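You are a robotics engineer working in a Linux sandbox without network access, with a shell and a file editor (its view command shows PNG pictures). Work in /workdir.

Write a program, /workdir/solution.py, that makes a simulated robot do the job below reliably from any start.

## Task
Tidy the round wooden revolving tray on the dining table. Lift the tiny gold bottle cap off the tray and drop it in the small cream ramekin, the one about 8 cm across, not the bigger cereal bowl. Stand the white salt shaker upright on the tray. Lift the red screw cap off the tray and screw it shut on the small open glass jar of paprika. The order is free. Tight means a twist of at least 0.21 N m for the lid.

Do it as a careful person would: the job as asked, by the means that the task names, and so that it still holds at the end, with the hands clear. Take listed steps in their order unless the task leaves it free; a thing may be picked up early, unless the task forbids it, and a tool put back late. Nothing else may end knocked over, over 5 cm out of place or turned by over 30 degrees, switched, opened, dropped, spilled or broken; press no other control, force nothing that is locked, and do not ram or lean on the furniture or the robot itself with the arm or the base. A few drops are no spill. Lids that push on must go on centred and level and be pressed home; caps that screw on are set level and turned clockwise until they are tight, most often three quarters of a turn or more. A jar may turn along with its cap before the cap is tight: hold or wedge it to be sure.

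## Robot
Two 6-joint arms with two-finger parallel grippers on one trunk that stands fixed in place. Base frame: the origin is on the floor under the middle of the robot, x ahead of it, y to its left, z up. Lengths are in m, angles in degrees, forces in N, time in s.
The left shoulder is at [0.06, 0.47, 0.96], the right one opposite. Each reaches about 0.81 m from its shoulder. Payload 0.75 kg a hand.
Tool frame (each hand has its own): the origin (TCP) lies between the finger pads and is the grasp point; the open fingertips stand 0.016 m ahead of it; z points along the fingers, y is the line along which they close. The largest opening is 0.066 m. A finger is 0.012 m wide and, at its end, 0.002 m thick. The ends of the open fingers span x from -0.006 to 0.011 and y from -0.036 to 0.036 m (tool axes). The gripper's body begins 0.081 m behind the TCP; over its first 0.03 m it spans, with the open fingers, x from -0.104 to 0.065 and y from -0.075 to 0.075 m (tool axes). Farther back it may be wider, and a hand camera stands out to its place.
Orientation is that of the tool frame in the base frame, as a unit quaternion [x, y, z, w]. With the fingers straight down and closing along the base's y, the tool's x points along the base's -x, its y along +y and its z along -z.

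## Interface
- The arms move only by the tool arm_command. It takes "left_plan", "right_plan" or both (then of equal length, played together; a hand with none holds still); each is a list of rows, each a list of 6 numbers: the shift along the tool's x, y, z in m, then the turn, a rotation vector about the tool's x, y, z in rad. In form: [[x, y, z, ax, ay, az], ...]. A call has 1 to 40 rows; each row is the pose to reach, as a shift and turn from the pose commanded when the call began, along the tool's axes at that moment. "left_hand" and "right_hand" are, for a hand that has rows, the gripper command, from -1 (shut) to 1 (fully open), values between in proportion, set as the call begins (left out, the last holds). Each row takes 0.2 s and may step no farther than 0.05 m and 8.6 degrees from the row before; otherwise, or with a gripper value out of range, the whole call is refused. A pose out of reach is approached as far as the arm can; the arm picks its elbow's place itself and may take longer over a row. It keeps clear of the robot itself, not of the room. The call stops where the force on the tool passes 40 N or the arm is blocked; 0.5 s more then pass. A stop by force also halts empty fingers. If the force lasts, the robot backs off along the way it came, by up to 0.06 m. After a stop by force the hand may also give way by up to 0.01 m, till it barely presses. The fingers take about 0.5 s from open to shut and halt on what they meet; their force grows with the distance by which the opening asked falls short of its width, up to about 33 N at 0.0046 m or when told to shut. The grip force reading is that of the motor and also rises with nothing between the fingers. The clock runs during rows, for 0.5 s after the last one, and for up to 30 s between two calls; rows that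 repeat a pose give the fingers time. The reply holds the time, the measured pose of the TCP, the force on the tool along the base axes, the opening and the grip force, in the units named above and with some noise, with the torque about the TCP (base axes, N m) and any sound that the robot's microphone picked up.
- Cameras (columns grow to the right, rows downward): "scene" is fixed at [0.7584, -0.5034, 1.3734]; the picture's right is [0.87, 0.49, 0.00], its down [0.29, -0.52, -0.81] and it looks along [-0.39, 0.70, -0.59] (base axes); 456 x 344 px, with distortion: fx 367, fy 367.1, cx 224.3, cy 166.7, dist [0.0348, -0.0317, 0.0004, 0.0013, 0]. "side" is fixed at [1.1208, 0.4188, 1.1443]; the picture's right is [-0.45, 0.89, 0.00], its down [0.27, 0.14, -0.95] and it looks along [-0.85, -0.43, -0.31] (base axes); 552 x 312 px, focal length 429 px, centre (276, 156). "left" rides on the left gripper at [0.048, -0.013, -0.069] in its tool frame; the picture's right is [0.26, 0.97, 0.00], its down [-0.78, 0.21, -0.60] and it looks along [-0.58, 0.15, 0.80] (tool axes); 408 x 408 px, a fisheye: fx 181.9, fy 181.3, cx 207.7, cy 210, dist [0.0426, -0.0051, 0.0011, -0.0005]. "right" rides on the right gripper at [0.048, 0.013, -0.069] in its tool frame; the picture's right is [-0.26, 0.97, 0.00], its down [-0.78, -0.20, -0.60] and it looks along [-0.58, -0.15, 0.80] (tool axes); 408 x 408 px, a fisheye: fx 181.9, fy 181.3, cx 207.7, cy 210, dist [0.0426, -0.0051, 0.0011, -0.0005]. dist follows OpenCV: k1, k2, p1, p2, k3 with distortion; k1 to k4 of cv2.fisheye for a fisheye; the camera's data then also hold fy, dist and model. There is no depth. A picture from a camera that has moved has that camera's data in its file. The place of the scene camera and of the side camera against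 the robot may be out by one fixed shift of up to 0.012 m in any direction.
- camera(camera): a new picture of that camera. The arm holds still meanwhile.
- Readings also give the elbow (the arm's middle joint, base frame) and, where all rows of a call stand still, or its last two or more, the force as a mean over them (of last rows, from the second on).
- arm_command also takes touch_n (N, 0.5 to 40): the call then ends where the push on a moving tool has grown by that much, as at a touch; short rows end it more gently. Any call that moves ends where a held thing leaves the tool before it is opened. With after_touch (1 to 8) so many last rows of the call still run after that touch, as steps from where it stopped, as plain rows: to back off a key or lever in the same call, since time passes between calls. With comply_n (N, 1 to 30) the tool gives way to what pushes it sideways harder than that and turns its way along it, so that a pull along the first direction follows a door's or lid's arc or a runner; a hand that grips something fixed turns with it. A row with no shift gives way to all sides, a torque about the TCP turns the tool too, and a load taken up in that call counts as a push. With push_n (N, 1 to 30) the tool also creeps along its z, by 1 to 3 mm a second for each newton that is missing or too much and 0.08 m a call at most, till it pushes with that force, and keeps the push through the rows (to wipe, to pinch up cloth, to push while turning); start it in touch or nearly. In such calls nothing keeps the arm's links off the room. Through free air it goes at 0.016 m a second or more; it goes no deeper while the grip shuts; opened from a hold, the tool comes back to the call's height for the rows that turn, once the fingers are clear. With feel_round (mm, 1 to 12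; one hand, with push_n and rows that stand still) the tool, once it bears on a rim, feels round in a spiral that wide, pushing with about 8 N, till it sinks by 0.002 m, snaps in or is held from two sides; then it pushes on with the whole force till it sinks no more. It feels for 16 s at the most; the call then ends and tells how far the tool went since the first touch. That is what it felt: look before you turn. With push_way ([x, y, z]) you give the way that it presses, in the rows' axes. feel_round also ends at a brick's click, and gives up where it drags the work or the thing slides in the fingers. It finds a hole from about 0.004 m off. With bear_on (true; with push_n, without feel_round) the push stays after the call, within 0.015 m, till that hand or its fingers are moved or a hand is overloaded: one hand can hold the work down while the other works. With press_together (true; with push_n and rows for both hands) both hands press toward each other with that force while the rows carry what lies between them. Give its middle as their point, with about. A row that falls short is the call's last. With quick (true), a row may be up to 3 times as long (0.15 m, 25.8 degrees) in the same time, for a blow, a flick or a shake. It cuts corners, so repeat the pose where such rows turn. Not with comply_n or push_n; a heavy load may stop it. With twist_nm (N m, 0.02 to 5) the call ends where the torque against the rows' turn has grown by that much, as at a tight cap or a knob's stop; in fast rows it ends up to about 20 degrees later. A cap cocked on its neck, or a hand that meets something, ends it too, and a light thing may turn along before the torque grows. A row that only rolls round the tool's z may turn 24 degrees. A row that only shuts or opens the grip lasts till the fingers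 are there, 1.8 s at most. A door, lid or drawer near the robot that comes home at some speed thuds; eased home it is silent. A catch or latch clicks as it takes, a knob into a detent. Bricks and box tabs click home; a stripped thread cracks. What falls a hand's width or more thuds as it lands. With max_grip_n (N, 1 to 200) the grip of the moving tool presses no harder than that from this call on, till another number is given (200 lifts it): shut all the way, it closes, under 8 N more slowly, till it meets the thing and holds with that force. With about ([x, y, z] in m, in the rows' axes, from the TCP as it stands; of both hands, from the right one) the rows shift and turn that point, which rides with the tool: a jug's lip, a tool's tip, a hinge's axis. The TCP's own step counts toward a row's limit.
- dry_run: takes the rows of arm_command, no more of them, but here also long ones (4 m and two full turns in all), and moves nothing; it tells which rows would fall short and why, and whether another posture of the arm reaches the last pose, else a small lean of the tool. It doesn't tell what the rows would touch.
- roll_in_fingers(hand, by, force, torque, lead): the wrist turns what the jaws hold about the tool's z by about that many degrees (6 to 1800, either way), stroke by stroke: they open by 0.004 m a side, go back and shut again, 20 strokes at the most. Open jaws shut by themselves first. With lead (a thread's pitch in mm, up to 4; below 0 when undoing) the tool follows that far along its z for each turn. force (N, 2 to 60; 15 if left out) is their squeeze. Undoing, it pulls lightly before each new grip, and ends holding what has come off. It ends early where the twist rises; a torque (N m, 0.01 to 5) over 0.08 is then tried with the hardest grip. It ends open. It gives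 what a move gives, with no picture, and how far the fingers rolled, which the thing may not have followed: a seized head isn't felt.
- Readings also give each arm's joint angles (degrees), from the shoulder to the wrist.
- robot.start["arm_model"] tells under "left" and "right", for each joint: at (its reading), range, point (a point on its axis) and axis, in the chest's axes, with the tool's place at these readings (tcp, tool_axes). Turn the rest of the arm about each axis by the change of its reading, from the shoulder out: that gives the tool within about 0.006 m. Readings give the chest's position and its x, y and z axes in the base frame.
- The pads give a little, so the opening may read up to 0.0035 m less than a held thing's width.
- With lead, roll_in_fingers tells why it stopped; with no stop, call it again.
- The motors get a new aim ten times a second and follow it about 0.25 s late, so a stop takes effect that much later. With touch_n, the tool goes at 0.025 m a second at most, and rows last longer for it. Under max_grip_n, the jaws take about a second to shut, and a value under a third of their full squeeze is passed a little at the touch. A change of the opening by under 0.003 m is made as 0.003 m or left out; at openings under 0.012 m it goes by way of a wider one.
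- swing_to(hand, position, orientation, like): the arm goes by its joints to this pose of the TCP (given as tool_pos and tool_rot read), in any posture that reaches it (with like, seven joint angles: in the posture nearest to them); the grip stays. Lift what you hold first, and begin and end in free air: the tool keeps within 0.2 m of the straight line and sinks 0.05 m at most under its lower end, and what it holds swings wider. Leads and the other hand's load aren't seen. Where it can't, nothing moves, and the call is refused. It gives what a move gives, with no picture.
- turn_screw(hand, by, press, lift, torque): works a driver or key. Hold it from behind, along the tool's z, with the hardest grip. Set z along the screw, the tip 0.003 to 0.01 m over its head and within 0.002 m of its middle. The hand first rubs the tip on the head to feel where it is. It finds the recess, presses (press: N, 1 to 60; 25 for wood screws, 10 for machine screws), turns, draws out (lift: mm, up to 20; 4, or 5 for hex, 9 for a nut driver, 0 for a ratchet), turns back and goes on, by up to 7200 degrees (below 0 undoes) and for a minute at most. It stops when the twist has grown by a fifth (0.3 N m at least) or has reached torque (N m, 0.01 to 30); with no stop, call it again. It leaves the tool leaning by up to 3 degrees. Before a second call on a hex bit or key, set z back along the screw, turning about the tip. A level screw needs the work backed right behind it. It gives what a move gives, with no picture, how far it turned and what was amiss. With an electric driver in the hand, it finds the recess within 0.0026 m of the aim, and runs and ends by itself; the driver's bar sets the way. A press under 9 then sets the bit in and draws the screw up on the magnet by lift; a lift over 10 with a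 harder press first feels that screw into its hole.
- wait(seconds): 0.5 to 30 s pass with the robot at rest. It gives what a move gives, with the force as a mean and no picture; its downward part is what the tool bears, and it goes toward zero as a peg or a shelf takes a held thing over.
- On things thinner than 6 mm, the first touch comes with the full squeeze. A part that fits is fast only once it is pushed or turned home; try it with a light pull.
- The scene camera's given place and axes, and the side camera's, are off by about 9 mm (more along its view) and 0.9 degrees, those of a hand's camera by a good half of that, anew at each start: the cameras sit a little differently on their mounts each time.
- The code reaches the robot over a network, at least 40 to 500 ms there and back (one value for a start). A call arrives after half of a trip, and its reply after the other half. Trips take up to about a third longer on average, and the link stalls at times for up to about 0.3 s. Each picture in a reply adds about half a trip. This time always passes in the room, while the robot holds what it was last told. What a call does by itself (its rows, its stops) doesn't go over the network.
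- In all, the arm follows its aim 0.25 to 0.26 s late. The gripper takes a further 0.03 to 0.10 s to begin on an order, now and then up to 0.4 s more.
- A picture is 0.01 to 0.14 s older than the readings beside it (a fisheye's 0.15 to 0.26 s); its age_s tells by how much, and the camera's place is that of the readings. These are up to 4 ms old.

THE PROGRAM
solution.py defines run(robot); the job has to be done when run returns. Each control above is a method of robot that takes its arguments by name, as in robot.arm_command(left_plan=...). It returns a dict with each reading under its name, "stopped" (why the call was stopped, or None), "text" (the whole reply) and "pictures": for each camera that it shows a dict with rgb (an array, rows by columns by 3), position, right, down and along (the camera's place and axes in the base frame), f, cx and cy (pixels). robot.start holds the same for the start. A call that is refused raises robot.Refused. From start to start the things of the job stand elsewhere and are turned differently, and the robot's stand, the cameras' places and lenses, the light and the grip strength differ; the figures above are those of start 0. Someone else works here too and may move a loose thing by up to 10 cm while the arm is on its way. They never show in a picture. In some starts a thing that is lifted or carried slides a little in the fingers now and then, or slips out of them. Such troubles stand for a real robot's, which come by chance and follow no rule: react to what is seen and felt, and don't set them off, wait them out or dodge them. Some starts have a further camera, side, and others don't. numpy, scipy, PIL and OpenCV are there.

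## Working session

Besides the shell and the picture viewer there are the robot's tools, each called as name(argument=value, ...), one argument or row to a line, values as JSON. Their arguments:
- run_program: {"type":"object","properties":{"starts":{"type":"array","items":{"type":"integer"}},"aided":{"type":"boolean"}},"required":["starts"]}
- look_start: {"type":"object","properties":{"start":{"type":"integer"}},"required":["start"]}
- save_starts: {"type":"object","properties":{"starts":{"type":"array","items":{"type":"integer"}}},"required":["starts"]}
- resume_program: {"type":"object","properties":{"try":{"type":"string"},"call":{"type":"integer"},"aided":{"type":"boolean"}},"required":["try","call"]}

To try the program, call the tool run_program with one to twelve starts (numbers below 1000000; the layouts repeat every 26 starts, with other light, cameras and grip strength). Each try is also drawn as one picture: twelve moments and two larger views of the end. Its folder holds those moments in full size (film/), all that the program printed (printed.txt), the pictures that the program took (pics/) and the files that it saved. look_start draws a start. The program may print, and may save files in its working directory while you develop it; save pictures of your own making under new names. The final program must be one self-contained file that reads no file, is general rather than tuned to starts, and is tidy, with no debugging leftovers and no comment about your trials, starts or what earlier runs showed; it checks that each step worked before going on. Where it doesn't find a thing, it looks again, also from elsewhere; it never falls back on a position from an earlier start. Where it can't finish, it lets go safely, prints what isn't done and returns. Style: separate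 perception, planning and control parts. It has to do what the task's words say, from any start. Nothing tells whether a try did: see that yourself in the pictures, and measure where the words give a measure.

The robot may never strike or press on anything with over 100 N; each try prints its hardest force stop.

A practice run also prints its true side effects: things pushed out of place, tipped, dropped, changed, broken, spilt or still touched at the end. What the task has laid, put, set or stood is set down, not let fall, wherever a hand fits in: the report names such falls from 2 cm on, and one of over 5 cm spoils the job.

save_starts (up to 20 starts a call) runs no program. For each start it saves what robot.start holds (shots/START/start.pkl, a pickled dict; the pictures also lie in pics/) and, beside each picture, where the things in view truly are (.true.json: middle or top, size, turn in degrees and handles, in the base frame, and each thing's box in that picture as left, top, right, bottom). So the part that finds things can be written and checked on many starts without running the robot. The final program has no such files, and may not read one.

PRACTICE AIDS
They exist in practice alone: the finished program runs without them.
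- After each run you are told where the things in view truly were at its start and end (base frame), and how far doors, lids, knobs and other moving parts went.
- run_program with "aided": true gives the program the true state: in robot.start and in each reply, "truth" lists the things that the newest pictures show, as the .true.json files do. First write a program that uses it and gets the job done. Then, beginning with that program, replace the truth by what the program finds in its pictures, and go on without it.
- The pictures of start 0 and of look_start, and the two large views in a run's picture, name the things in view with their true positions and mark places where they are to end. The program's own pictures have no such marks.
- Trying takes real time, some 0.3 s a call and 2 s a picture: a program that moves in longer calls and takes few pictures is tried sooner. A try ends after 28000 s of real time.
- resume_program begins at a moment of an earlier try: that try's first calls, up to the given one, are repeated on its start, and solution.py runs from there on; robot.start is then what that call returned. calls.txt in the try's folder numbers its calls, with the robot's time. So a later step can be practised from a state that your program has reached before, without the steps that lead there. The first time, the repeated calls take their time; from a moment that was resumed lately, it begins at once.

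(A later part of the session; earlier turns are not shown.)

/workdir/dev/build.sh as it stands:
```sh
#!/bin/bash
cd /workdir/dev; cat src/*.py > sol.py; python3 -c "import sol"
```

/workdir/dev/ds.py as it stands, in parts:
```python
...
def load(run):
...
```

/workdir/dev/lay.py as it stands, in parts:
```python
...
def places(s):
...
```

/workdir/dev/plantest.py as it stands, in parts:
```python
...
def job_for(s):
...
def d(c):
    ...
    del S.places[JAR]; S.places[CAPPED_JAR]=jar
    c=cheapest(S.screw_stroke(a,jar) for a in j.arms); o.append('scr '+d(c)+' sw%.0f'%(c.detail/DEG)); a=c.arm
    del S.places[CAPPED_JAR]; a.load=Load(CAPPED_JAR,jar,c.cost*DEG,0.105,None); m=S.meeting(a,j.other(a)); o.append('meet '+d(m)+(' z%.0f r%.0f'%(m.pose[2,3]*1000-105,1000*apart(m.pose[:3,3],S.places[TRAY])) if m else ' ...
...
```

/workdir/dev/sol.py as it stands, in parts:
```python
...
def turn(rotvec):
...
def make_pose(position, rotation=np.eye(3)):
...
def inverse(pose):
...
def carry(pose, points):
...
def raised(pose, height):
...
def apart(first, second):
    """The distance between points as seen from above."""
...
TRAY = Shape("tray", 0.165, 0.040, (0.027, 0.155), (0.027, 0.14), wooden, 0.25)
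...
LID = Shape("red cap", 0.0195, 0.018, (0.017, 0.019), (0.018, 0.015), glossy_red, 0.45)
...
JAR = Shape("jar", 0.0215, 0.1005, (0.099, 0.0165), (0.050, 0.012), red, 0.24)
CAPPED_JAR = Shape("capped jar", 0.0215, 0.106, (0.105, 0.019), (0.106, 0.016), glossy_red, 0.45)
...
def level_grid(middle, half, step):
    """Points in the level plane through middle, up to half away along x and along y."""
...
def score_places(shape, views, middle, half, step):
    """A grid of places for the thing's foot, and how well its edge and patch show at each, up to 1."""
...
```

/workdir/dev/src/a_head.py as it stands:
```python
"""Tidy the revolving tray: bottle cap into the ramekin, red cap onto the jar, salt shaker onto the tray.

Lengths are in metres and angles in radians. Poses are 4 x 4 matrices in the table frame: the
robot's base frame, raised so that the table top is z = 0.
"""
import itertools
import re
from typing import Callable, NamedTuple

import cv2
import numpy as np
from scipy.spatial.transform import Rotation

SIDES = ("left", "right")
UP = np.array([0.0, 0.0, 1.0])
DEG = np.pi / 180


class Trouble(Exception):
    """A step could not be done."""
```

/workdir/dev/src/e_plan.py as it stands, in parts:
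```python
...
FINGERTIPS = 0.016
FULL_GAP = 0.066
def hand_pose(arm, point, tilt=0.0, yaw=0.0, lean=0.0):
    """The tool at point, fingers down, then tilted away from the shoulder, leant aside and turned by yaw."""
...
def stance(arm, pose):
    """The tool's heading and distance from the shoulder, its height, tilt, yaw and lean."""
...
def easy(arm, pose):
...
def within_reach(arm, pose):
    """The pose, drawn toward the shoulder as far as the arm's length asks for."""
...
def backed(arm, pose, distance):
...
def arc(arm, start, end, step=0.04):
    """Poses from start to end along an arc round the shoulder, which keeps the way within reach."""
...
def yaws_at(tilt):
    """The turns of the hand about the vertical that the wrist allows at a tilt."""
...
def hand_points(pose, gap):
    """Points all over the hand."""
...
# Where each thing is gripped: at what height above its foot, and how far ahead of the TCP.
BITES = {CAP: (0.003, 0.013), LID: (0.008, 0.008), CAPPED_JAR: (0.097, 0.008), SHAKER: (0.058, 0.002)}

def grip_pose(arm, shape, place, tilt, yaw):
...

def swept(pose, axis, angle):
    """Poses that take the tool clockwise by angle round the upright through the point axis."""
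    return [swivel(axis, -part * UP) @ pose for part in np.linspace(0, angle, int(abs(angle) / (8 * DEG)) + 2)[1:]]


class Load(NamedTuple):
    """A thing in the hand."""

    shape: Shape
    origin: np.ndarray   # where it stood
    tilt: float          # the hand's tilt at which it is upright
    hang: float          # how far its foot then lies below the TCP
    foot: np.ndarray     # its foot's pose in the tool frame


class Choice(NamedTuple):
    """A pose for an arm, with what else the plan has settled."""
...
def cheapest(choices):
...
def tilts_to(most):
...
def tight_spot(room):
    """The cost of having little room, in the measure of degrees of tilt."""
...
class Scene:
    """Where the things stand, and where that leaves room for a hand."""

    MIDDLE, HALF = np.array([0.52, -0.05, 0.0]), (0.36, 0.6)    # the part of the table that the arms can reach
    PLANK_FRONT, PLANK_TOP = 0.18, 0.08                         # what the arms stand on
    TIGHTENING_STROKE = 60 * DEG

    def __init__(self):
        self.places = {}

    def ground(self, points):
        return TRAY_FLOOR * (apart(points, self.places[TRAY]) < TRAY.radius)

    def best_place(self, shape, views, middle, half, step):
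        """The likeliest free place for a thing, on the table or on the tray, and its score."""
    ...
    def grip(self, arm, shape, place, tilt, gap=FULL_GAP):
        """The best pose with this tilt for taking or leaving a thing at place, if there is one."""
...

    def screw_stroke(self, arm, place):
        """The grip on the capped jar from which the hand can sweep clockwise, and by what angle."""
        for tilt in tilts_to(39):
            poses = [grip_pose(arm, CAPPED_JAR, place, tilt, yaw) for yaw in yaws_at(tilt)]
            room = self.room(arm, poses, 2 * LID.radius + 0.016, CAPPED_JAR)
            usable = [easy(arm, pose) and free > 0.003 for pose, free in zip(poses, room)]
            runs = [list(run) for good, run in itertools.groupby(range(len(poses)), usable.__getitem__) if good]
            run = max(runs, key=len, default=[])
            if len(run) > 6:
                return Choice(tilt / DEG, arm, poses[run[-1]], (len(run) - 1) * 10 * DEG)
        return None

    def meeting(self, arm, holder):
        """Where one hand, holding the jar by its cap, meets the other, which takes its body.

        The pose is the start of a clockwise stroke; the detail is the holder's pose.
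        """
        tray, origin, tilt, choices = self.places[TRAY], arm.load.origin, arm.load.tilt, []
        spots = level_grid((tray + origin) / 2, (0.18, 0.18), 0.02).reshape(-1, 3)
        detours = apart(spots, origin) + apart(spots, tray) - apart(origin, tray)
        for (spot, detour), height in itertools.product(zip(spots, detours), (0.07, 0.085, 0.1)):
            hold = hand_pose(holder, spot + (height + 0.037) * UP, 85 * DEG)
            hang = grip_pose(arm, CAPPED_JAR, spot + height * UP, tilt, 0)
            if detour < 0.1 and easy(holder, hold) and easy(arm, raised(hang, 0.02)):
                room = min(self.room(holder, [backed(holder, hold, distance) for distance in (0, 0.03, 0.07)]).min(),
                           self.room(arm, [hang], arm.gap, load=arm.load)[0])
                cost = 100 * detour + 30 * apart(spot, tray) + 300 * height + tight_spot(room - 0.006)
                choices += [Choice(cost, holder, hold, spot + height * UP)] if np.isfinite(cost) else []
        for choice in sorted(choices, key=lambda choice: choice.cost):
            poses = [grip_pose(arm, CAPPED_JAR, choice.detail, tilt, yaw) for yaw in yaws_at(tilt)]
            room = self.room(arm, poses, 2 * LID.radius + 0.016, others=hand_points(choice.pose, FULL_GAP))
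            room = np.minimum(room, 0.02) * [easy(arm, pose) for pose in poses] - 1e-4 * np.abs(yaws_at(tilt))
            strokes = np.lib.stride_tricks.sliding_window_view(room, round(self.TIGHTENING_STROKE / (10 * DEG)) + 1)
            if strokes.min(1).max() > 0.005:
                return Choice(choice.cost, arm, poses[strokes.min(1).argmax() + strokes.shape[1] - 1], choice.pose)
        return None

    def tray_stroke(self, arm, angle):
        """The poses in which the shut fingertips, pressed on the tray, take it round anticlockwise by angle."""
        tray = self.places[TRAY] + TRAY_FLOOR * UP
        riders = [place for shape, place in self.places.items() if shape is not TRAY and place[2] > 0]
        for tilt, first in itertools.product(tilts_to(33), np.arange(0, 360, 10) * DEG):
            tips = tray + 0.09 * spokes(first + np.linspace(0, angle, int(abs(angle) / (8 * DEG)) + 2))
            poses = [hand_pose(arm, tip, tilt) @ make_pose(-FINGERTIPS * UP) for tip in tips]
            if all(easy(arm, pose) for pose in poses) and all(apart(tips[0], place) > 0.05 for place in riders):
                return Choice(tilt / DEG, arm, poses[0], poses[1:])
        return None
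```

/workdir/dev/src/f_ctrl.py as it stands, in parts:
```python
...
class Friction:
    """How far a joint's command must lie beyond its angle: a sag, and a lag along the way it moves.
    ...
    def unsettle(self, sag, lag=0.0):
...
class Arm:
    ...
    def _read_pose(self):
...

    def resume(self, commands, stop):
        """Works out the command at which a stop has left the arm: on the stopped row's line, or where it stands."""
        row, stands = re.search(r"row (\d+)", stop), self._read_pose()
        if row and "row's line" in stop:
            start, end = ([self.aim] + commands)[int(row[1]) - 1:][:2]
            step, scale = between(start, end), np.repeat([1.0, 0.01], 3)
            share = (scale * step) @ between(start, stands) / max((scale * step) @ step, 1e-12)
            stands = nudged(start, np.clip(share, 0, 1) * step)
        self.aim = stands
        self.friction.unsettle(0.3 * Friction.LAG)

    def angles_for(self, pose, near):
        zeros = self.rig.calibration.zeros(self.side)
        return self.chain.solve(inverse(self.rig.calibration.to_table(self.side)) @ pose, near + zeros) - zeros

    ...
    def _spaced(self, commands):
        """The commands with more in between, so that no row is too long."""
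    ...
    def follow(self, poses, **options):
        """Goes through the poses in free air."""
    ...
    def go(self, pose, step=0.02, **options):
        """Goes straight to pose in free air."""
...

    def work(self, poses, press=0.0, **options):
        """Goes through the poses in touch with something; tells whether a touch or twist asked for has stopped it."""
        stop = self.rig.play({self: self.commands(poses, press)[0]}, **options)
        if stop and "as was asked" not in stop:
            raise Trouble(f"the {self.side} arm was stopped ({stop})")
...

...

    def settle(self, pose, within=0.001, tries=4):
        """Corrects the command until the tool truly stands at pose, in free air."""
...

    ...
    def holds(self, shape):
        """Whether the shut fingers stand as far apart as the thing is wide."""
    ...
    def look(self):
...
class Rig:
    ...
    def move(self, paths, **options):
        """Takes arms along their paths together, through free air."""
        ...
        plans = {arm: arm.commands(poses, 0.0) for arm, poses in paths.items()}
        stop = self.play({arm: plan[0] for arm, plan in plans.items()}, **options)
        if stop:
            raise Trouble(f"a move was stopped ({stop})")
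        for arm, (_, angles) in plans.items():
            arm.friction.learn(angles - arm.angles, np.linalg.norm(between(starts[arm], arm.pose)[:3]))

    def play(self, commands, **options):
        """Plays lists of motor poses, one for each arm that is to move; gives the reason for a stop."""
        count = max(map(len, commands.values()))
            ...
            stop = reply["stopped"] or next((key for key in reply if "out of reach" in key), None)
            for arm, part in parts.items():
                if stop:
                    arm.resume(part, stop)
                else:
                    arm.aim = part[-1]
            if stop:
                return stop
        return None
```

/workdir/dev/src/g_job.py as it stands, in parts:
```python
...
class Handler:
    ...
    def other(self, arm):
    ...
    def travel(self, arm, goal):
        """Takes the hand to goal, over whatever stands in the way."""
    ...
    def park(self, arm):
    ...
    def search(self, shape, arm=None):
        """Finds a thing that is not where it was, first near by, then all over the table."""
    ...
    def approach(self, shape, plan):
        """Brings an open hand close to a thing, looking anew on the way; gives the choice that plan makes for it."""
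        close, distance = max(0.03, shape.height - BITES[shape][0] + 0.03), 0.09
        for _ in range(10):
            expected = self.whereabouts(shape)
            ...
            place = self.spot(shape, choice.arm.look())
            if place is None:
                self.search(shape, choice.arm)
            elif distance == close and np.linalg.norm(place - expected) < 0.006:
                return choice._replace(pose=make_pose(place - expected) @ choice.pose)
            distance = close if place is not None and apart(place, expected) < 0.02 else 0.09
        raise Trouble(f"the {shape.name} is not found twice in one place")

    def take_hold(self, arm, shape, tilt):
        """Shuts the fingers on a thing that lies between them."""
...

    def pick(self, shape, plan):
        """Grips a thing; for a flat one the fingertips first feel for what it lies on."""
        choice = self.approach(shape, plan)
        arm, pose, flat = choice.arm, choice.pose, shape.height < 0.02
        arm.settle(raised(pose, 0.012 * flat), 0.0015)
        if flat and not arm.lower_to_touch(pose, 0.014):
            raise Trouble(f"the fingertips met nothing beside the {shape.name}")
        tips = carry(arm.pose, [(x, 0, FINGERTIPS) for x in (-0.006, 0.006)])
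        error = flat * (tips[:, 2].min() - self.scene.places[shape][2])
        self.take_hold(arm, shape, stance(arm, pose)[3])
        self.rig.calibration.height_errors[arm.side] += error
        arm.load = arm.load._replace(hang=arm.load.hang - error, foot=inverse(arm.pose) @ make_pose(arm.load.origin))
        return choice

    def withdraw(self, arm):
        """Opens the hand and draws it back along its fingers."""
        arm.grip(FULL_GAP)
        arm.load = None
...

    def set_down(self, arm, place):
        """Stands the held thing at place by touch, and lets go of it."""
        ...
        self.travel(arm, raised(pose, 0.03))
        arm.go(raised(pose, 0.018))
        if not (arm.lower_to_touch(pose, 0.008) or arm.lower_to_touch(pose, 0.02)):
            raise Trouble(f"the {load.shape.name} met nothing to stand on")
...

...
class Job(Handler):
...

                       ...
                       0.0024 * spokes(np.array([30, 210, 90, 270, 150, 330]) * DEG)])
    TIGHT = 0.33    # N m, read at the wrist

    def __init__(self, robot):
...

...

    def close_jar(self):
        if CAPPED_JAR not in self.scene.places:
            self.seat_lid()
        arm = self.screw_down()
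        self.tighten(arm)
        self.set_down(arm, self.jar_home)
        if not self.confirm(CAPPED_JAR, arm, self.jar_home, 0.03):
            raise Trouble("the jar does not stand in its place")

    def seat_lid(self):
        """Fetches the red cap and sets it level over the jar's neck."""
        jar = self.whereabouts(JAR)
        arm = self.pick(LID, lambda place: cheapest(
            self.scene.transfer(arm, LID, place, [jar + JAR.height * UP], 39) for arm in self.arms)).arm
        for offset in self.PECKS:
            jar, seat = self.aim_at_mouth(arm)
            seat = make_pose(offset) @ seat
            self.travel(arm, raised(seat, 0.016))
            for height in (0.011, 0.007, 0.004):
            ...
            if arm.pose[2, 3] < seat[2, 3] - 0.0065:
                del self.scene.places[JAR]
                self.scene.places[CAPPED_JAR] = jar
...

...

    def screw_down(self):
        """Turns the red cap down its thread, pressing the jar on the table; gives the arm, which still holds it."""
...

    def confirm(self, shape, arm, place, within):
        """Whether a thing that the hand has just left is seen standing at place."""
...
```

View /tmp/a.png

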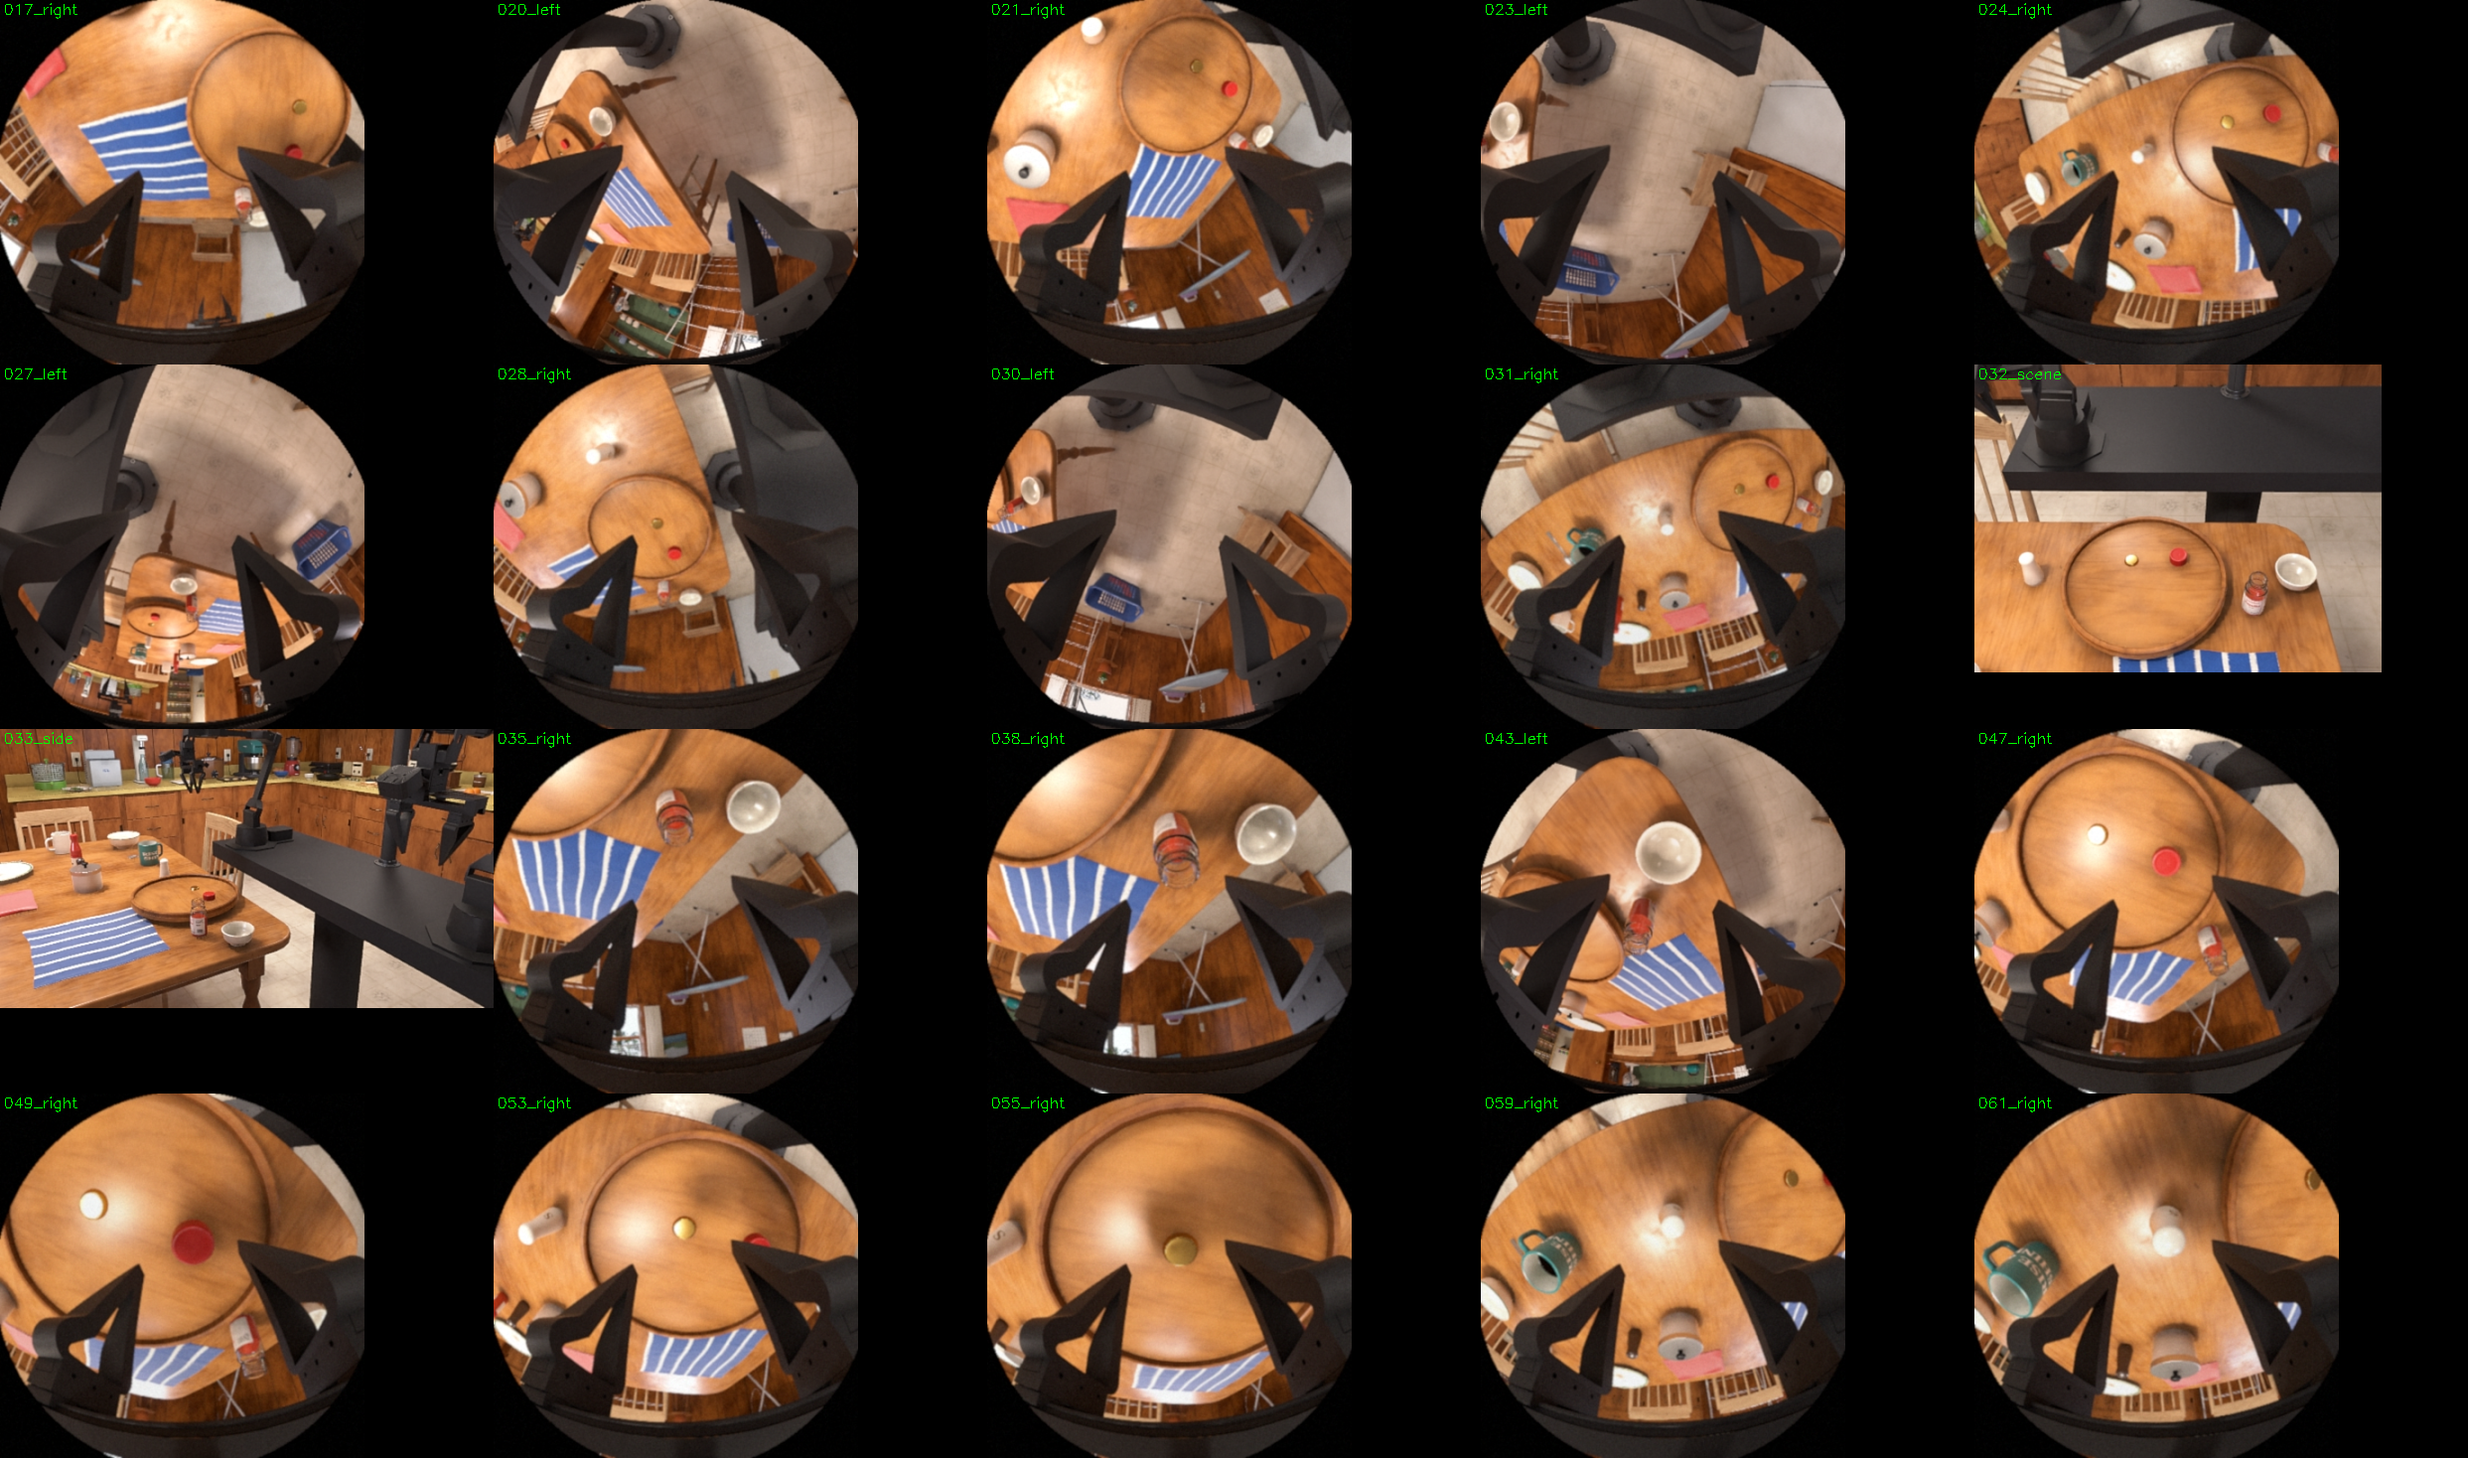

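```bash
cd /workdir/dev; rm -f /tmp/a.png; python3 - <<'E'
import sys; sys.path.insert(0,'.')
import cv2,numpy as np,json,glob
from sol import *
import pickle
out=[]
for s in (3,7,10,21,23):
  st=pickle.load(open(f'/workdir/shots/{s}/start.pkl','rb'))
  for n in ('side',):
    if n not in st['pictures']: continue
    im=st['pictures'][n]['rgb'][...,::-1]
    J=json.load(open(glob.glob(f'/workdir/shots/{s}/**/*{n}*.true.json',recursive=True)[0])); J=J.get('things',J)
    t=[t for t in J if t['name']=='spice jar']
    if t:
        l,tp,r,b=map(int,t[0]['box']); cx,cy=(l+r)//2,(tp+b)//2; out.append(cv2.resize(im[max(cy-30,0):cy+30,max(cx-18,0):cx+18],(216,360),interpolation=cv2.INTER_CUBIC))
cv2.imwrite('/tmp/a.png',np.hstack(out))
E
```

```text
(no output)
```

View /tmp/a.png

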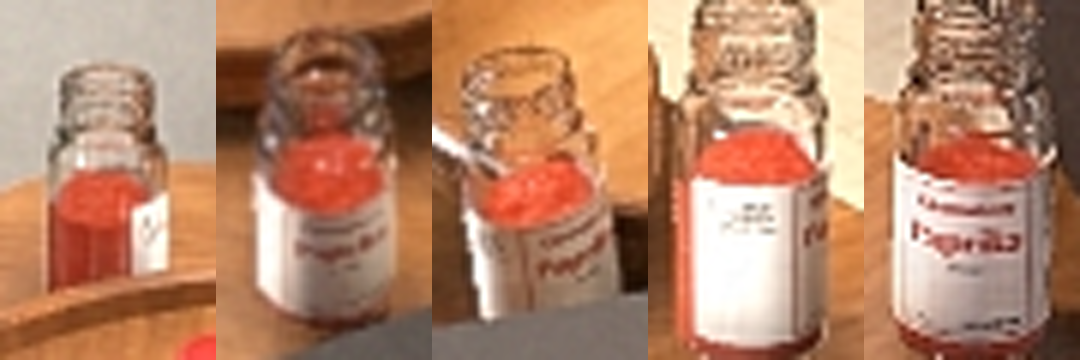

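```bash
cd /workdir/dev; python3 - <<'E'
def sub(p,a,b,new):
    s=open(p).read(); i=s.index(a); j=s.index(b,i) if b else len(s); open(p,'w').write(s[:i]+new+s[j:])
def rep(p,old,new):
    s=open(p).read(); assert s.count(old)==1,(old,s.count(old)); open(p,'w').write(s.replace(old,new))
P='src/e_plan.py'
rep(P,"CAPPED_JAR: (0.097, 0.008)","CAPPED_JAR: (0.064, 0.0)")
sub(P,"def swept(","class Load","")
rep(P,"    TIGHTENING_STROKE = 60 * DEG\n","    HOLD_HEIGHT = 0.026                                         # where the second hand takes the jar\n")
sub(P,"    def screw_stroke","    def tray_stroke",'''    def meeting(self, arm, holder):
        """The pose to which one hand brings the jar; the detail is the pose in which the other takes it."""
        tray, origin, tilt, choices = self.places[TRAY], arm.load.origin, arm.load.tilt, []
        spots = level_grid((tray + origin) / 2, (0.18, 0.18), 0.02).reshape(-1, 3)
        detours = apart(spots, origin) + apart(spots, tray) - apart(origin, tray)
        for (spot, detour), height in itertools.product(zip(spots, detours), (0.055, 0.07, 0.085, 0.1, 0.115)):
            foot = spot + height * UP
            hold = hand_pose(holder, foot + self.HOLD_HEIGHT * UP, 85 * DEG)
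            if detour < 0.14 and easy(holder, hold) and easy(arm, hand_pose(arm, foot + 0.13 * UP)):
                room = min(self.room(holder, [backed(holder, hold, distance) for distance in (0, 0.03, 0.07)]).min(),
                           self.room(arm, [grip_pose(arm, CAPPED_JAR, foot, tilt, 0)], arm.gap, load=arm.load)[0])
                cost = 100 * detour + 30 * apart(spot, tray) + 300 * height + tight_spot(room - 0.004)
                choices += [Choice(cost, holder, hold, foot)] if np.isfinite(cost) else []
        for choice in sorted(choices, key=lambda choice: choice.cost):
            poses = [grip_pose(arm, CAPPED_JAR, choice.detail, tilt, yaw) for yaw in yaws_at(tilt)]
            room = self.room(arm, poses, others=hand_points(choice.pose, FULL_GAP))
            room = np.minimum(room, 0.02) * [easy(arm, pose) for pose in poses] - 0.001 * np.abs(yaws_at(tilt))
            if room.max() > 0.006:
                return Choice(choice.cost, arm, poses[room.argmax()], choice.pose)
        return None

''')
P='src/f_ctrl.py'
sub(P,"    def resume(self","    def angles_for",'''    def resume(self):
        """After a stop the arm is commanded to where it stands."""
        self.aim = self._read_pose()
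        self.friction.unsettle(0.5 * Friction.LAG)

''')
sub(P,"    def work(self","    def settle",'''    def creep(self, poses):
        """Goes to each pose in turn, so that each move corrects the one before."""
        for pose in poses:
            self.go(pose)

    def work(self, poses, press=0.0):
        """Goes through the poses in touch with something, pressing down with a force."""
        self.rig.play({self: self.commands(poses, press)[0]})

    def lower_to_touch(self, pose, depth):
        """Goes down in short steps through pose and on by depth at most; tells whether something has stopped the tool."""
        heights = np.arange(self.pose[2, 3] - pose[2, 3], -depth - 0.003, -0.003)[1:]
        commands = self.commands([raised(pose, height) for height in heights], 0.0)[0]
        self.rig.play({self: commands[:-len(heights)]})
        for command in commands[-len(heights):-1]:
            height = self.pose[2, 3]
            self.rig.play({self: [command] * 2})
            if height - self.pose[2, 3] < 0.001:
                return True
        return False

    def roll(self, angle, advance):
        """Rolls the hand clockwise about its fingers and moves it along them."""
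        self.rig.play({self: self._spaced([self.aim @ make_pose(advance * UP, turn(angle * UP))])})

''')
rep(P,'''        stop = self.play({arm: plan[0] for arm, plan in plans.items()}, **options)
        if stop:
            raise Trouble(f"a move was stopped ({stop})")
''','''        self.play({arm: plan[0] for arm, plan in plans.items()}, **options)
''')
rep(P,'''one for each arm that is to move; gives the reason for a stop."""''','''one for each arm that is to move."""''')
sub(P,"            for arm, part in parts.items():\n                if stop:",None,'''            for arm, part in parts.items():
                arm.aim = part[-1]
            if stop:
                for arm in parts:
                    arm.resume()
                raise Trouble(f"a move was stopped ({stop})")
''')
rep('src/a_head.py',"import re\n","")
P='src/g_job.py'
sub(P,"    def pick(self","    def withdraw",'''    def pick(self, shape, plan):
        """Grips a thing; for a flat one the fingertips first feel for what it lies on."""
        choice = self.approach(shape, plan)
        arm, pose, error = choice.arm, choice.pose, 0.0
        if shape.height < 0.02:
            arm.creep(raised(pose, height) for height in (0.018, 0.011))
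            if not arm.lower_to_touch(pose, 0.016):
                raise Trouble(f"the fingertips met nothing beside the {shape.name}")
            error = carry(arm.pose, [(x, 0, FINGERTIPS) for x in (-0.006, 0.006)])[:, 2].min() - self.scene.places[shape][2]
        else:
            arm.creep(backed(arm, pose, distance) for distance in (0.02, 0.008, 0.0))
        self.take_hold(arm, shape, stance(arm, pose)[3])
        self.rig.calibration.height_errors[arm.side] += error
        arm.load = arm.load._replace(hang=arm.load.hang - error, foot=inverse(arm.pose) @ make_pose(arm.load.origin))
        return choice

''')
rep(P,'''        arm.go(raised(pose, 0.018))
        if not (arm.lower_to_touch(pose, 0.008) or arm.lower_to_touch(pose, 0.02)):''','''        arm.creep(raised(pose, height) for height in (0.02, 0.012))
        if not arm.lower_to_touch(pose, 0.02):''')
rep(P,'''    TIGHT = 0.33    # N m, read at the wrist
''','''    SNUG, TIGHT = 0.15, 0.38    # twists in N m, read at the wrist
    THREAD_LEAD = 0.0046 / (2 * np.pi)
''')
sub(P,"    def close_jar","    def seat_lid",'''    def close_jar(self):
        if CAPPED_JAR not in self.scene.places:
            self.seat_lid()
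        arm = self.pick(CAPPED_JAR, lambda place: cheapest(
            self.scene.grip(arm, CAPPED_JAR, place, tilt) for arm in self.arms for tilt in tilts_to(39))).arm
        load, handover = arm.load, self.hand_over(arm)
        try:
            self.screw(arm, carry(handover, load.foot[:3, 3]))
        finally:
            self.take_back(arm, handover, load)
        self.set_down(arm, load.origin)
        if not self.confirm(CAPPED_JAR, arm, load.origin, 0.03):
            raise Trouble("the jar does not stand in its place")

''')
sub(P,"            self.travel(arm, raised(seat, 0.016))","                del self.scene.places[JAR]",'''            self.travel(arm, raised(seat, 0.022))
            arm.creep(raised(seat, height) for height in (0.016, 0.011, 0.006))
            arm.lower_to_touch(seat, 0.019)
            if arm.pose[2, 3] < seat[2, 3] - 0.006:
''')
sub(P,"    def screw_down","    def confirm",'''    def hand_over(self, arm):
        """Brings the jar to the other hand, which takes it from the side; gives the pose in which it was let go."""
        holder = self.other(arm)
        meeting = self.scene.meeting(arm, holder)
        if not meeting:
            raise Trouble("the hands cannot meet at the jar")
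        self.travel(arm, meeting.pose)
        hold = make_pose(arm.pose[:3, 3] - meeting.pose[:3, 3]) @ meeting.detail
        self.travel(holder, backed(holder, hold, 0.09))
        holder.creep(backed(holder, hold, distance) for distance in (0.05, 0.02, 0.008, 0.0))
        holder.grip(0)
        if not holder.holds(JAR):
            raise Trouble("the second hand missed the jar")
        arm.grip(FULL_GAP)
        arm.load = None
        return arm.pose

    def screw(self, arm, foot):
        """Turns the red cap on the held jar clockwise, stroke by stroke, until it is tight."""
        arm.go(backed(arm, arm.pose, 0.07))
        for _ in range(3):
            above = grip_pose(arm, LID, foot + (CAPPED_JAR.height - LID.height + 0.035) * UP, 0, 150 * DEG)
            arm.follow(arc(arm, arm.pose, within_reach(arm, above)))
            grid, scores = score_places(CAPPED_JAR, [arm.look()], foot, (0.02, 0.02), 0.0005)
            if scores.max() < CAPPED_JAR.convincing:
                raise Trouble("the red cap is not seen on the held jar")
            pose = make_pose(grid.reshape(-1, 3)[scores.argmax()] - foot - 0.035 * UP) @ above
            arm.creep(raised(pose, height) for height in (0.016, 0.007, 0.0))
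            arm.grip(0)
            if not arm.holds(LID):
                raise Trouble("the fingers missed the red cap on the held jar")
            arm.roll(0, 0.004)
            while stance(arm, arm.pose)[4] > -150 * DEG:
                angle = (16 if arm.twist < self.SNUG else 4) * DEG
                arm.roll(angle, angle * self.THREAD_LEAD)
                if arm.twist > self.TIGHT:
                    return
            arm.grip(FULL_GAP)
            arm.go(raised(arm.pose, 0.02))
        raise Trouble("the red cap does not get tight")

    def take_back(self, arm, handover, load):
        """Takes the jar from the other hand, just as it was given."""
        holder = self.other(arm)
        arm.work([arm.pose])
        arm.grip(FULL_GAP)
        arm.follow(arc(arm, arm.pose, backed(arm, handover, 0.045)))
        arm.creep(backed(arm, handover, distance) for distance in (0.02, 0.008, 0.0))
        arm.grip(0)
        if not arm.holds(CAPPED_JAR):
            raise Trouble("the fingers missed the held jar")
        arm.load = load
        self.withdraw(holder)
        self.park(holder)

''')
P='plantest.py'
sub(P,"    c=cheapest(S.screw_stroke","    dr=",'''    c=cheapest(S.grip(a,CAPPED_JAR,jar,t) for a in j.arms for t in tilts_to(39)); o.append('jar '+d(c)); a=c.arm
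    del S.places[CAPPED_JAR]; a.load=Load(CAPPED_JAR,jar,stance(a,c.pose)[3],0.064,None); m=S.meeting(a,j.other(a)); o.append('meet '+d(m)+(' z%.0f r%.0f (%.2f %.2f) room%.0f'%(m.pose[2,3]*1000-64,1000*apart(m.pose[:3,3],S.places[TRAY]),*m.pose[:2,3],1000*S.room(a,[m.pose],others=hand_points(m.detail,FULL_GAP))[0]) if m else '')); S.places[CAPPED_JAR]=jar; a.load=None
''')
E
./build.sh; python3 plantest.py | cut -d'|' -f4,5
```

```text
jar l t 0 y  10 c 0|meet NONE
jar l t 0 y  -0 c 0|meet NONE
jar l t 0 y  30 c 2|meet NONE
jar r t 0 y  30 c 2|meet NONE
jar l t 0 y  -0 c 0|meet NONE
jar l t 0 y  -0 c 0|meet NONE
jar r t18 y  -0 c18|meet NONE
jar l t 0 y  -0 c 0|meet NONE
jar l t 0 y  -0 c 0|meet NONE
jar l t 0 y  -0 c 0|meet NONE
jar l t 0 y  -0 c 0|meet NONE
jar l t 0 y  -0 c 0|meet NONE
jar l t 0 y  -0 c 0|meet NONE
jar l t 0 y  -0 c 0|meet NONE
jar l t 0 y  -0 c 0|meet NONE
jar l t 0 y  10 c 0|meet NONE
jar l t 0 y  -0 c 0|meet NONE
jar l t 0 y  -0 c 0|meet NONE
jar l t 0 y  -0 c 0|meet NONE
jar l t 0 y -10 c 0|meet NONE
jar l t 0 y  30 c 2|meet NONE
jar l t 0 y  -0 c 0|meet NONE
jar l t 0 y  -0 c 0|meet NONE
jar l t 0 y  40 c 2|meet NONE
jar l t 0 y  20 c 1|meet NONE
jar l t 0 y  -0 c 0|meet NONE
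```

```bash
cd /workdir/dev; python3 - <<'E'
from plantest import *
j=job_for(7); S=j.scene; a,h=j.arms; foot=np.array([.45,.13,.085])
for hh,bite in ((0.026,0.064),(0.022,0.066),(0.02,0.068)):
 for tl in (85,90,95):
  for t in (0,18):
    hold=hand_pose(h,foot+hh*UP,tl*DEG); pts=hand_points(hold,FULL_GAP)
    ys=np.arange(-150,151,30)
    print(hh,bite,tl,t,np.round(1000*S.room(a,[hand_pose(a,foot+bite*UP,t*DEG,y*DEG) for y in ys],others=pts)))
E
```

```text
0.026 0.064 85 0 [0. 1. 2. 1. 0. 0. 0. 1. 2. 1. 0.]
0.026 0.064 85 18 [2. 2. 3. 0. 3. 0. 0. 0. 0. 0. 0.]
0.026 0.064 90 0 [3. 3. 3. 3. 6. 5. 3. 3. 3. 3. 6.]
0.026 0.064 90 18 [7. 2. 4. 2. 7. 8. 0. 0. 0. 0. 0.]
0.026 0.064 95 0 [11.  4.  5.  4.  6. 14. 11.  5.  4.  4.  7.]
0.026 0.064 95 18 [ 9.  3.  6.  3.  9. 16.  4.  2.  0.  0.  4.]
0.022 0.066 85 0 [0. 7. 8. 7. 0. 0. 0. 4. 3. 1. 0.]
0.022 0.066 85 18 [1. 6. 9. 6. 8. 0. 0. 0. 0. 0. 0.]
0.022 0.066 90 0 [3. 9. 9. 9. 7. 5. 3. 9. 9. 9. 7.]
0.022 0.066 90 18 [10.  7. 10.  7. 10.  7.  0.  0.  0.  0.  0.]
0.022 0.066 95 0 [12. 10. 10. 10. 12. 14. 12. 10. 10. 10. 12.]
0.022 0.066 95 18 [14.  9. 12.  9. 13. 16.  6.  4.  2.  2.  4.]
0.02 0.068 85 0 [ 0. 10. 12. 11.  0.  0.  0.  4.  3.  1.  0.]
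0.02 0.068 85 18 [ 1. 10. 12. 10. 11.  0.  0.  0.  0.  0.  0.]
0.02 0.068 90 0 [ 3. 13. 13. 13.  7.  5.  3. 13. 13. 12.  7.]
0.02 0.068 90 18 [10. 11. 14. 11. 13.  7.  0.  0.  0.  0.  0.]
0.02 0.068 95 0 [12. 14. 14. 14. 15. 14. 12. 14. 14. 14. 15.]
0.02 0.068 95 18 [17. 13. 15. 13. 16. 16.  7.  5.  3.  3.  4.]
```

```bash
cd /workdir/dev; sed -i 's/CAPPED_JAR: (0.064, 0.0)/CAPPED_JAR: (0.066, 0.0)/; s/HOLD_HEIGHT = 0.026/HOLD_HEIGHT = 0.022/; s/self.HOLD_HEIGHT \* UP, 85 \* DEG/self.HOLD_HEIGHT * UP, 90 * DEG/; s/if room.max() > 0.006:/if room.max() > 0.005:/' src/e_plan.py; sed -i 's/0.064,None/0.066,None/; s/1000-64/1000-66/' plantest.py; ./build.sh; python3 plantest.py | cut -d'|' -f4,5
```

```text
jar l t 0 y  -0 c 0|meet l t 0 y -30 c27 z70 r180 (0.40 0.07) room9
jar l t 0 y  -0 c 0|meet l t 0 y -20 c42 z115 r250 (0.34 0.03) room9
jar l t 0 y  30 c 2|meet l t 0 y -50 c31 z100 r27 (0.48 0.15) room9
jar r t 0 y  20 c 1|meet r t 0 y  30 c25 z70 r120 (0.40 -0.12) room9
jar l t 0 y  -0 c 0|meet l t 0 y -70 c29 z70 r157 (0.40 0.05) room10
jar l t 0 y  -0 c 0|meet l t 0 y -70 c29 z70 r263 (0.36 0.19) room10
jar r t18 y  -0 c18|meet r t18 y  20 c30 z70 r123 (0.40 -0.13) room11
jar l t 0 y  -0 c 0|meet l t 0 y -50 c31 z100 r21 (0.48 0.15) room9
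jar l t 0 y  -0 c 0|meet l t 0 y -70 c29 z70 r148 (0.40 0.06) room10
jar l t 0 y  -0 c 0|meet l t 0 y -40 c32 z100 r53 (0.47 0.15) room9
jar l t 0 y  -0 c 0|meet l t 0 y -80 c31 z100 r16 (0.42 0.20) room10
jar l t 0 y  -0 c 0|meet l t 0 y -40 c33 z100 r83 (0.44 0.20) room9
jar l t 0 y  -0 c 0|meet l t 0 y  50 c31 z100 r32 (0.48 0.14) room9
jar l t 0 y  -0 c 0|meet l t 0 y -30 c39 z100 r278 (0.41 0.07) room9
jar l t 0 y  -0 c 0|meet l t 0 y -30 c27 z70 r197 (0.40 0.10) room9
jar l t 0 y  10 c 0|meet l t 0 y -40 c31 z100 r10 (0.46 0.18) room9
jar l t 0 y  -0 c 0|meet l t 0 y -60 c45 z115 r257 (0.32 0.01) room10
jar l t 0 y  -0 c 0|meet l t 0 y -30 c28 z70 r196 (0.40 0.10) room9
jar l t 0 y  -0 c 0|meet l t 0 y -70 c29 z70 r220 (0.37 0.14) room10
jar l t 0 y  -0 c 0|meet l t 0 y -70 c43 z100 r224 (0.40 0.06) room10
jar l t 0 y  30 c 2|meet l t 0 y -50 c30 z100 r13 (0.48 0.15) room9
jar l t 0 y  -0 c 0|meet l t 0 y -80 c34 z100 r86 (0.38 0.23) room10
jar l t 0 y  -0 c 0|meet l t 0 y -50 c31 z100 r23 (0.47 0.17) room9
jar l t 0 y  40 c 2|meet l t 0 y -40 c30 z100 r10 (0.47 0.16) room9
jar l t 0 y  10 c 0|meet l t 0 y  50 c31 z100 r7 (0.47 0.17) room9
jar l t 0 y  -0 c 0|meet l t 0 y -40 c31 z100 r31 (0.48 0.14) room9
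```

```bash
cd /workdir/dev; python3 - <<'E'
def rep(p,old,new):
    s=open(p).read(); assert s.count(old)==1,(old,s.count(old)); open(p,'w').write(s.replace(old,new))
rep('src/g_job.py','''        arm = self.pick(CAPPED_JAR, lambda place: cheapest(
            self.scene.grip(arm, CAPPED_JAR, place, tilt) for arm in self.arms for tilt in tilts_to(39))).arm
''','''        arm = self.pick(CAPPED_JAR, lambda place: cheapest(self.scene.jar_grip(arm, place) for arm in self.arms)).arm
''')
rep('src/e_plan.py','''    def meeting(self''','''    def jar_grip(self, arm, place):
        """The best grip for carrying the jar; the arm on the tray's side is better, for it can work over the tray."""
        choice = cheapest(self.grip(arm, CAPPED_JAR, place, tilt) for tilt in tilts_to(39))
        return choice and choice._replace(cost=choice.cost + 60 * apart(arm.shoulder, self.places[TRAY]))

    def meeting(self''')
rep('plantest.py',"cheapest(S.grip(a,CAPPED_JAR,jar,t) for a in j.arms for t in tilts_to(39))","cheapest(S.jar_grip(a,jar) for a in j.arms)")
rep('src/g_job.py','''        close, distance = max(0.03, shape.height - BITES[shape][0] + 0.03), 0.09
        for _ in range(10):''','''        close, distance, searches = max(0.03, shape.height - BITES[shape][0] + 0.03), 0.09, 0
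        for _ in range(10):''')
rep('src/g_job.py','''            if place is None:
                self.search(shape, choice.arm)
            elif distance''','''            if place is None:
                searches += 1
                if searches > 2:
                    break
                self.search(shape, choice.arm)
            elif distance''')
E
./build.sh; python3 plantest.py | cut -d'|' -f4,5 | sed -n '2p;14p;17p;20p'
```

```text
jar r t 6 y  -0 c35|meet r t 6 y  20 c25 z70 r135 (0.40 -0.07) room10
jar l t 0 y  -0 c47|meet l t 0 y -30 c39 z100 r278 (0.41 0.07) room9
jar r t 0 y  -0 c28|meet r t 0 y  70 c30 z85 r123 (0.38 -0.11) room10
jar l t 0 y  -0 c44|meet l t 0 y -70 c43 z100 r224 (0.40 0.06) room10
```

run_program(
  starts=[7,3],
  aided=true,
)

```text
start 7: the program ran to its end; ended at 288 s after 174 calls; force stops 0; side effects: none; picture: runs/020_start7/film.png
truly, at the start (base frame, m): bottle cap middle [0.573, 0.155, 0.78], turned 22.0 degrees; ramekin middle [0.292, 0.398, 0.77], turned -7.0 degrees; salt shaker middle [0.643, -0.113, 0.791], turned 141.0 degrees; middle of the revolving tray top [0.501, 0.135, 0.777], turned 45.0 degrees; spice jar middle [0.266, 0.197, 0.8], turned -97.0 degrees; lid middle [0.417, 0.149, 0.786], turned 45.0 degrees; revolving tray top middle [0.501, 0.135, 0.772], turned to -0.0 degrees (shut 0.0, open 360.0); blue dish cloth middle [0.621, 0.438, 0.751], its own corners [[0.843, 0.448, 0.751], [0.62, 0.652, 0.752], [0.41, 0.432, 0.751], [0.633, 0.227, 0.751]], 100% lying open
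truly, at the end (base frame, m): bottle cap middle [0.295, 0.398, 0.759], turned 42.0 degrees; ramekin middle [0.292, 0.398, 0.77], turned -7.0 degrees; salt shaker middle [0.643, -0.113, 0.791], turned 141.0 degrees; middle of the revolving tray top [0.499, 0.133, 0.777], turned 47.0 degrees; spice jar middle [0.27, 0.199, 0.8], turned -95.0 degrees; lid middle [0.27, 0.199, 0.845], turned 135.0 degrees; blue dish cloth middle [0.621, 0.438, 0.751], its own corners [[0.843, 0.448, 0.751], [0.62, 0.652, 0.752], [0.41, 0.432, 0.751], [0.633, 0.227, 0.751]], 100% lying open
truly, parts that move: revolving tray top turns from 0 (shut) to 360 (open) degrees: -0 at the start, -0 to 4.3 on the way, 1.7 at the end
[153] T: the salt shaker is not found twice in one place
Trouble: the salt shaker is not found twice in one place
[163] T: the salt shaker is not found twice in one place
Trouble: the salt shaker is not found twice in one place
[173] T: the salt shaker is not found twice in one place
Trouble: the salt shaker is not found twice in one place
Not done: the salt shaker does not stand on the tray.
calls 175 pics 44 time 288

start 3: the program ran to its end; ended at 258 s after 183 calls; force stops 0; side effects: spice jar tipped; spice jar was pushed out of place; picture: runs/020_start3/film.png
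truly, at the start (base frame, m): bottle cap middle [0.362, -0.273, 0.78], turned -41.0 degrees; ramekin middle [0.542, 0.026, 0.77], turned -174.0 degrees; salt shaker middle [0.39, -0.441, 0.791], turned -32.0 degrees; middle of the revolving tray top [0.45, -0.227, 0.777], turned 0.0 degrees; spice jar middle [0.341, -0.053, 0.8], turned 166.0 degrees; lid middle [0.4, -0.157, 0.786], turned 0.0 degrees; revolving tray top middle [0.45, -0.227, 0.772], turned to -0.0 degrees (shut 0.0, open 360.0)
truly, at the end (base frame, m): bottle cap middle [0.542, 0.03, 0.759], turned 4.0 degrees; ramekin middle [0.542, 0.026, 0.77], turned -174.0 degrees; salt shaker middle [0.455, -0.226, 0.818], turned 5.0 degrees; middle of the revolving tray top [0.45, -0.227, 0.777], turned 0.0 degrees; spice jar middle [2.179, -1.7, 0.022], turned 148.0 degrees; mug middle [0.413, -0.696, 0.796], turned -160.0 degrees; revolving tray top middle [0.45, -0.227, 0.772], turned to 0.2 degrees (shut 0.0, open 360.0)
truly, parts that move: revolving tray top turns from 0 (shut) to 360 (open) degrees: -0 at the start, -1.1 to 0.3 on the way, 0.2 at the end
[63] T: a move was stopped (left hand out of reach, approached as far as the arm can)
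Trouble: a move was stopped (left hand out of reach, approached as far as the arm can)
[85] T: a move was stopped (stopped in row 5 (right hand): the held thing left the tool; the commanded pose is now the measured one)
Trouble: a move was stopped (stopped in row 5 (right hand): the held thing left the tool; the commanded pose is now the measured one)
[123] T: the capped jar is not to be seen
Trouble: the capped jar is not to be seen
Not done: the red cap is not screwed shut on the jar.
[161] T: a move was stopped (stopped in row 5 (right hand): the held thing left the tool; the commanded pose is now the measured one)
Trouble: a move was stopped (stopped in row 5 (right hand): the held thing left the tool; the commanded pose is now the measured one)
calls 184 pics 59 time 258
```

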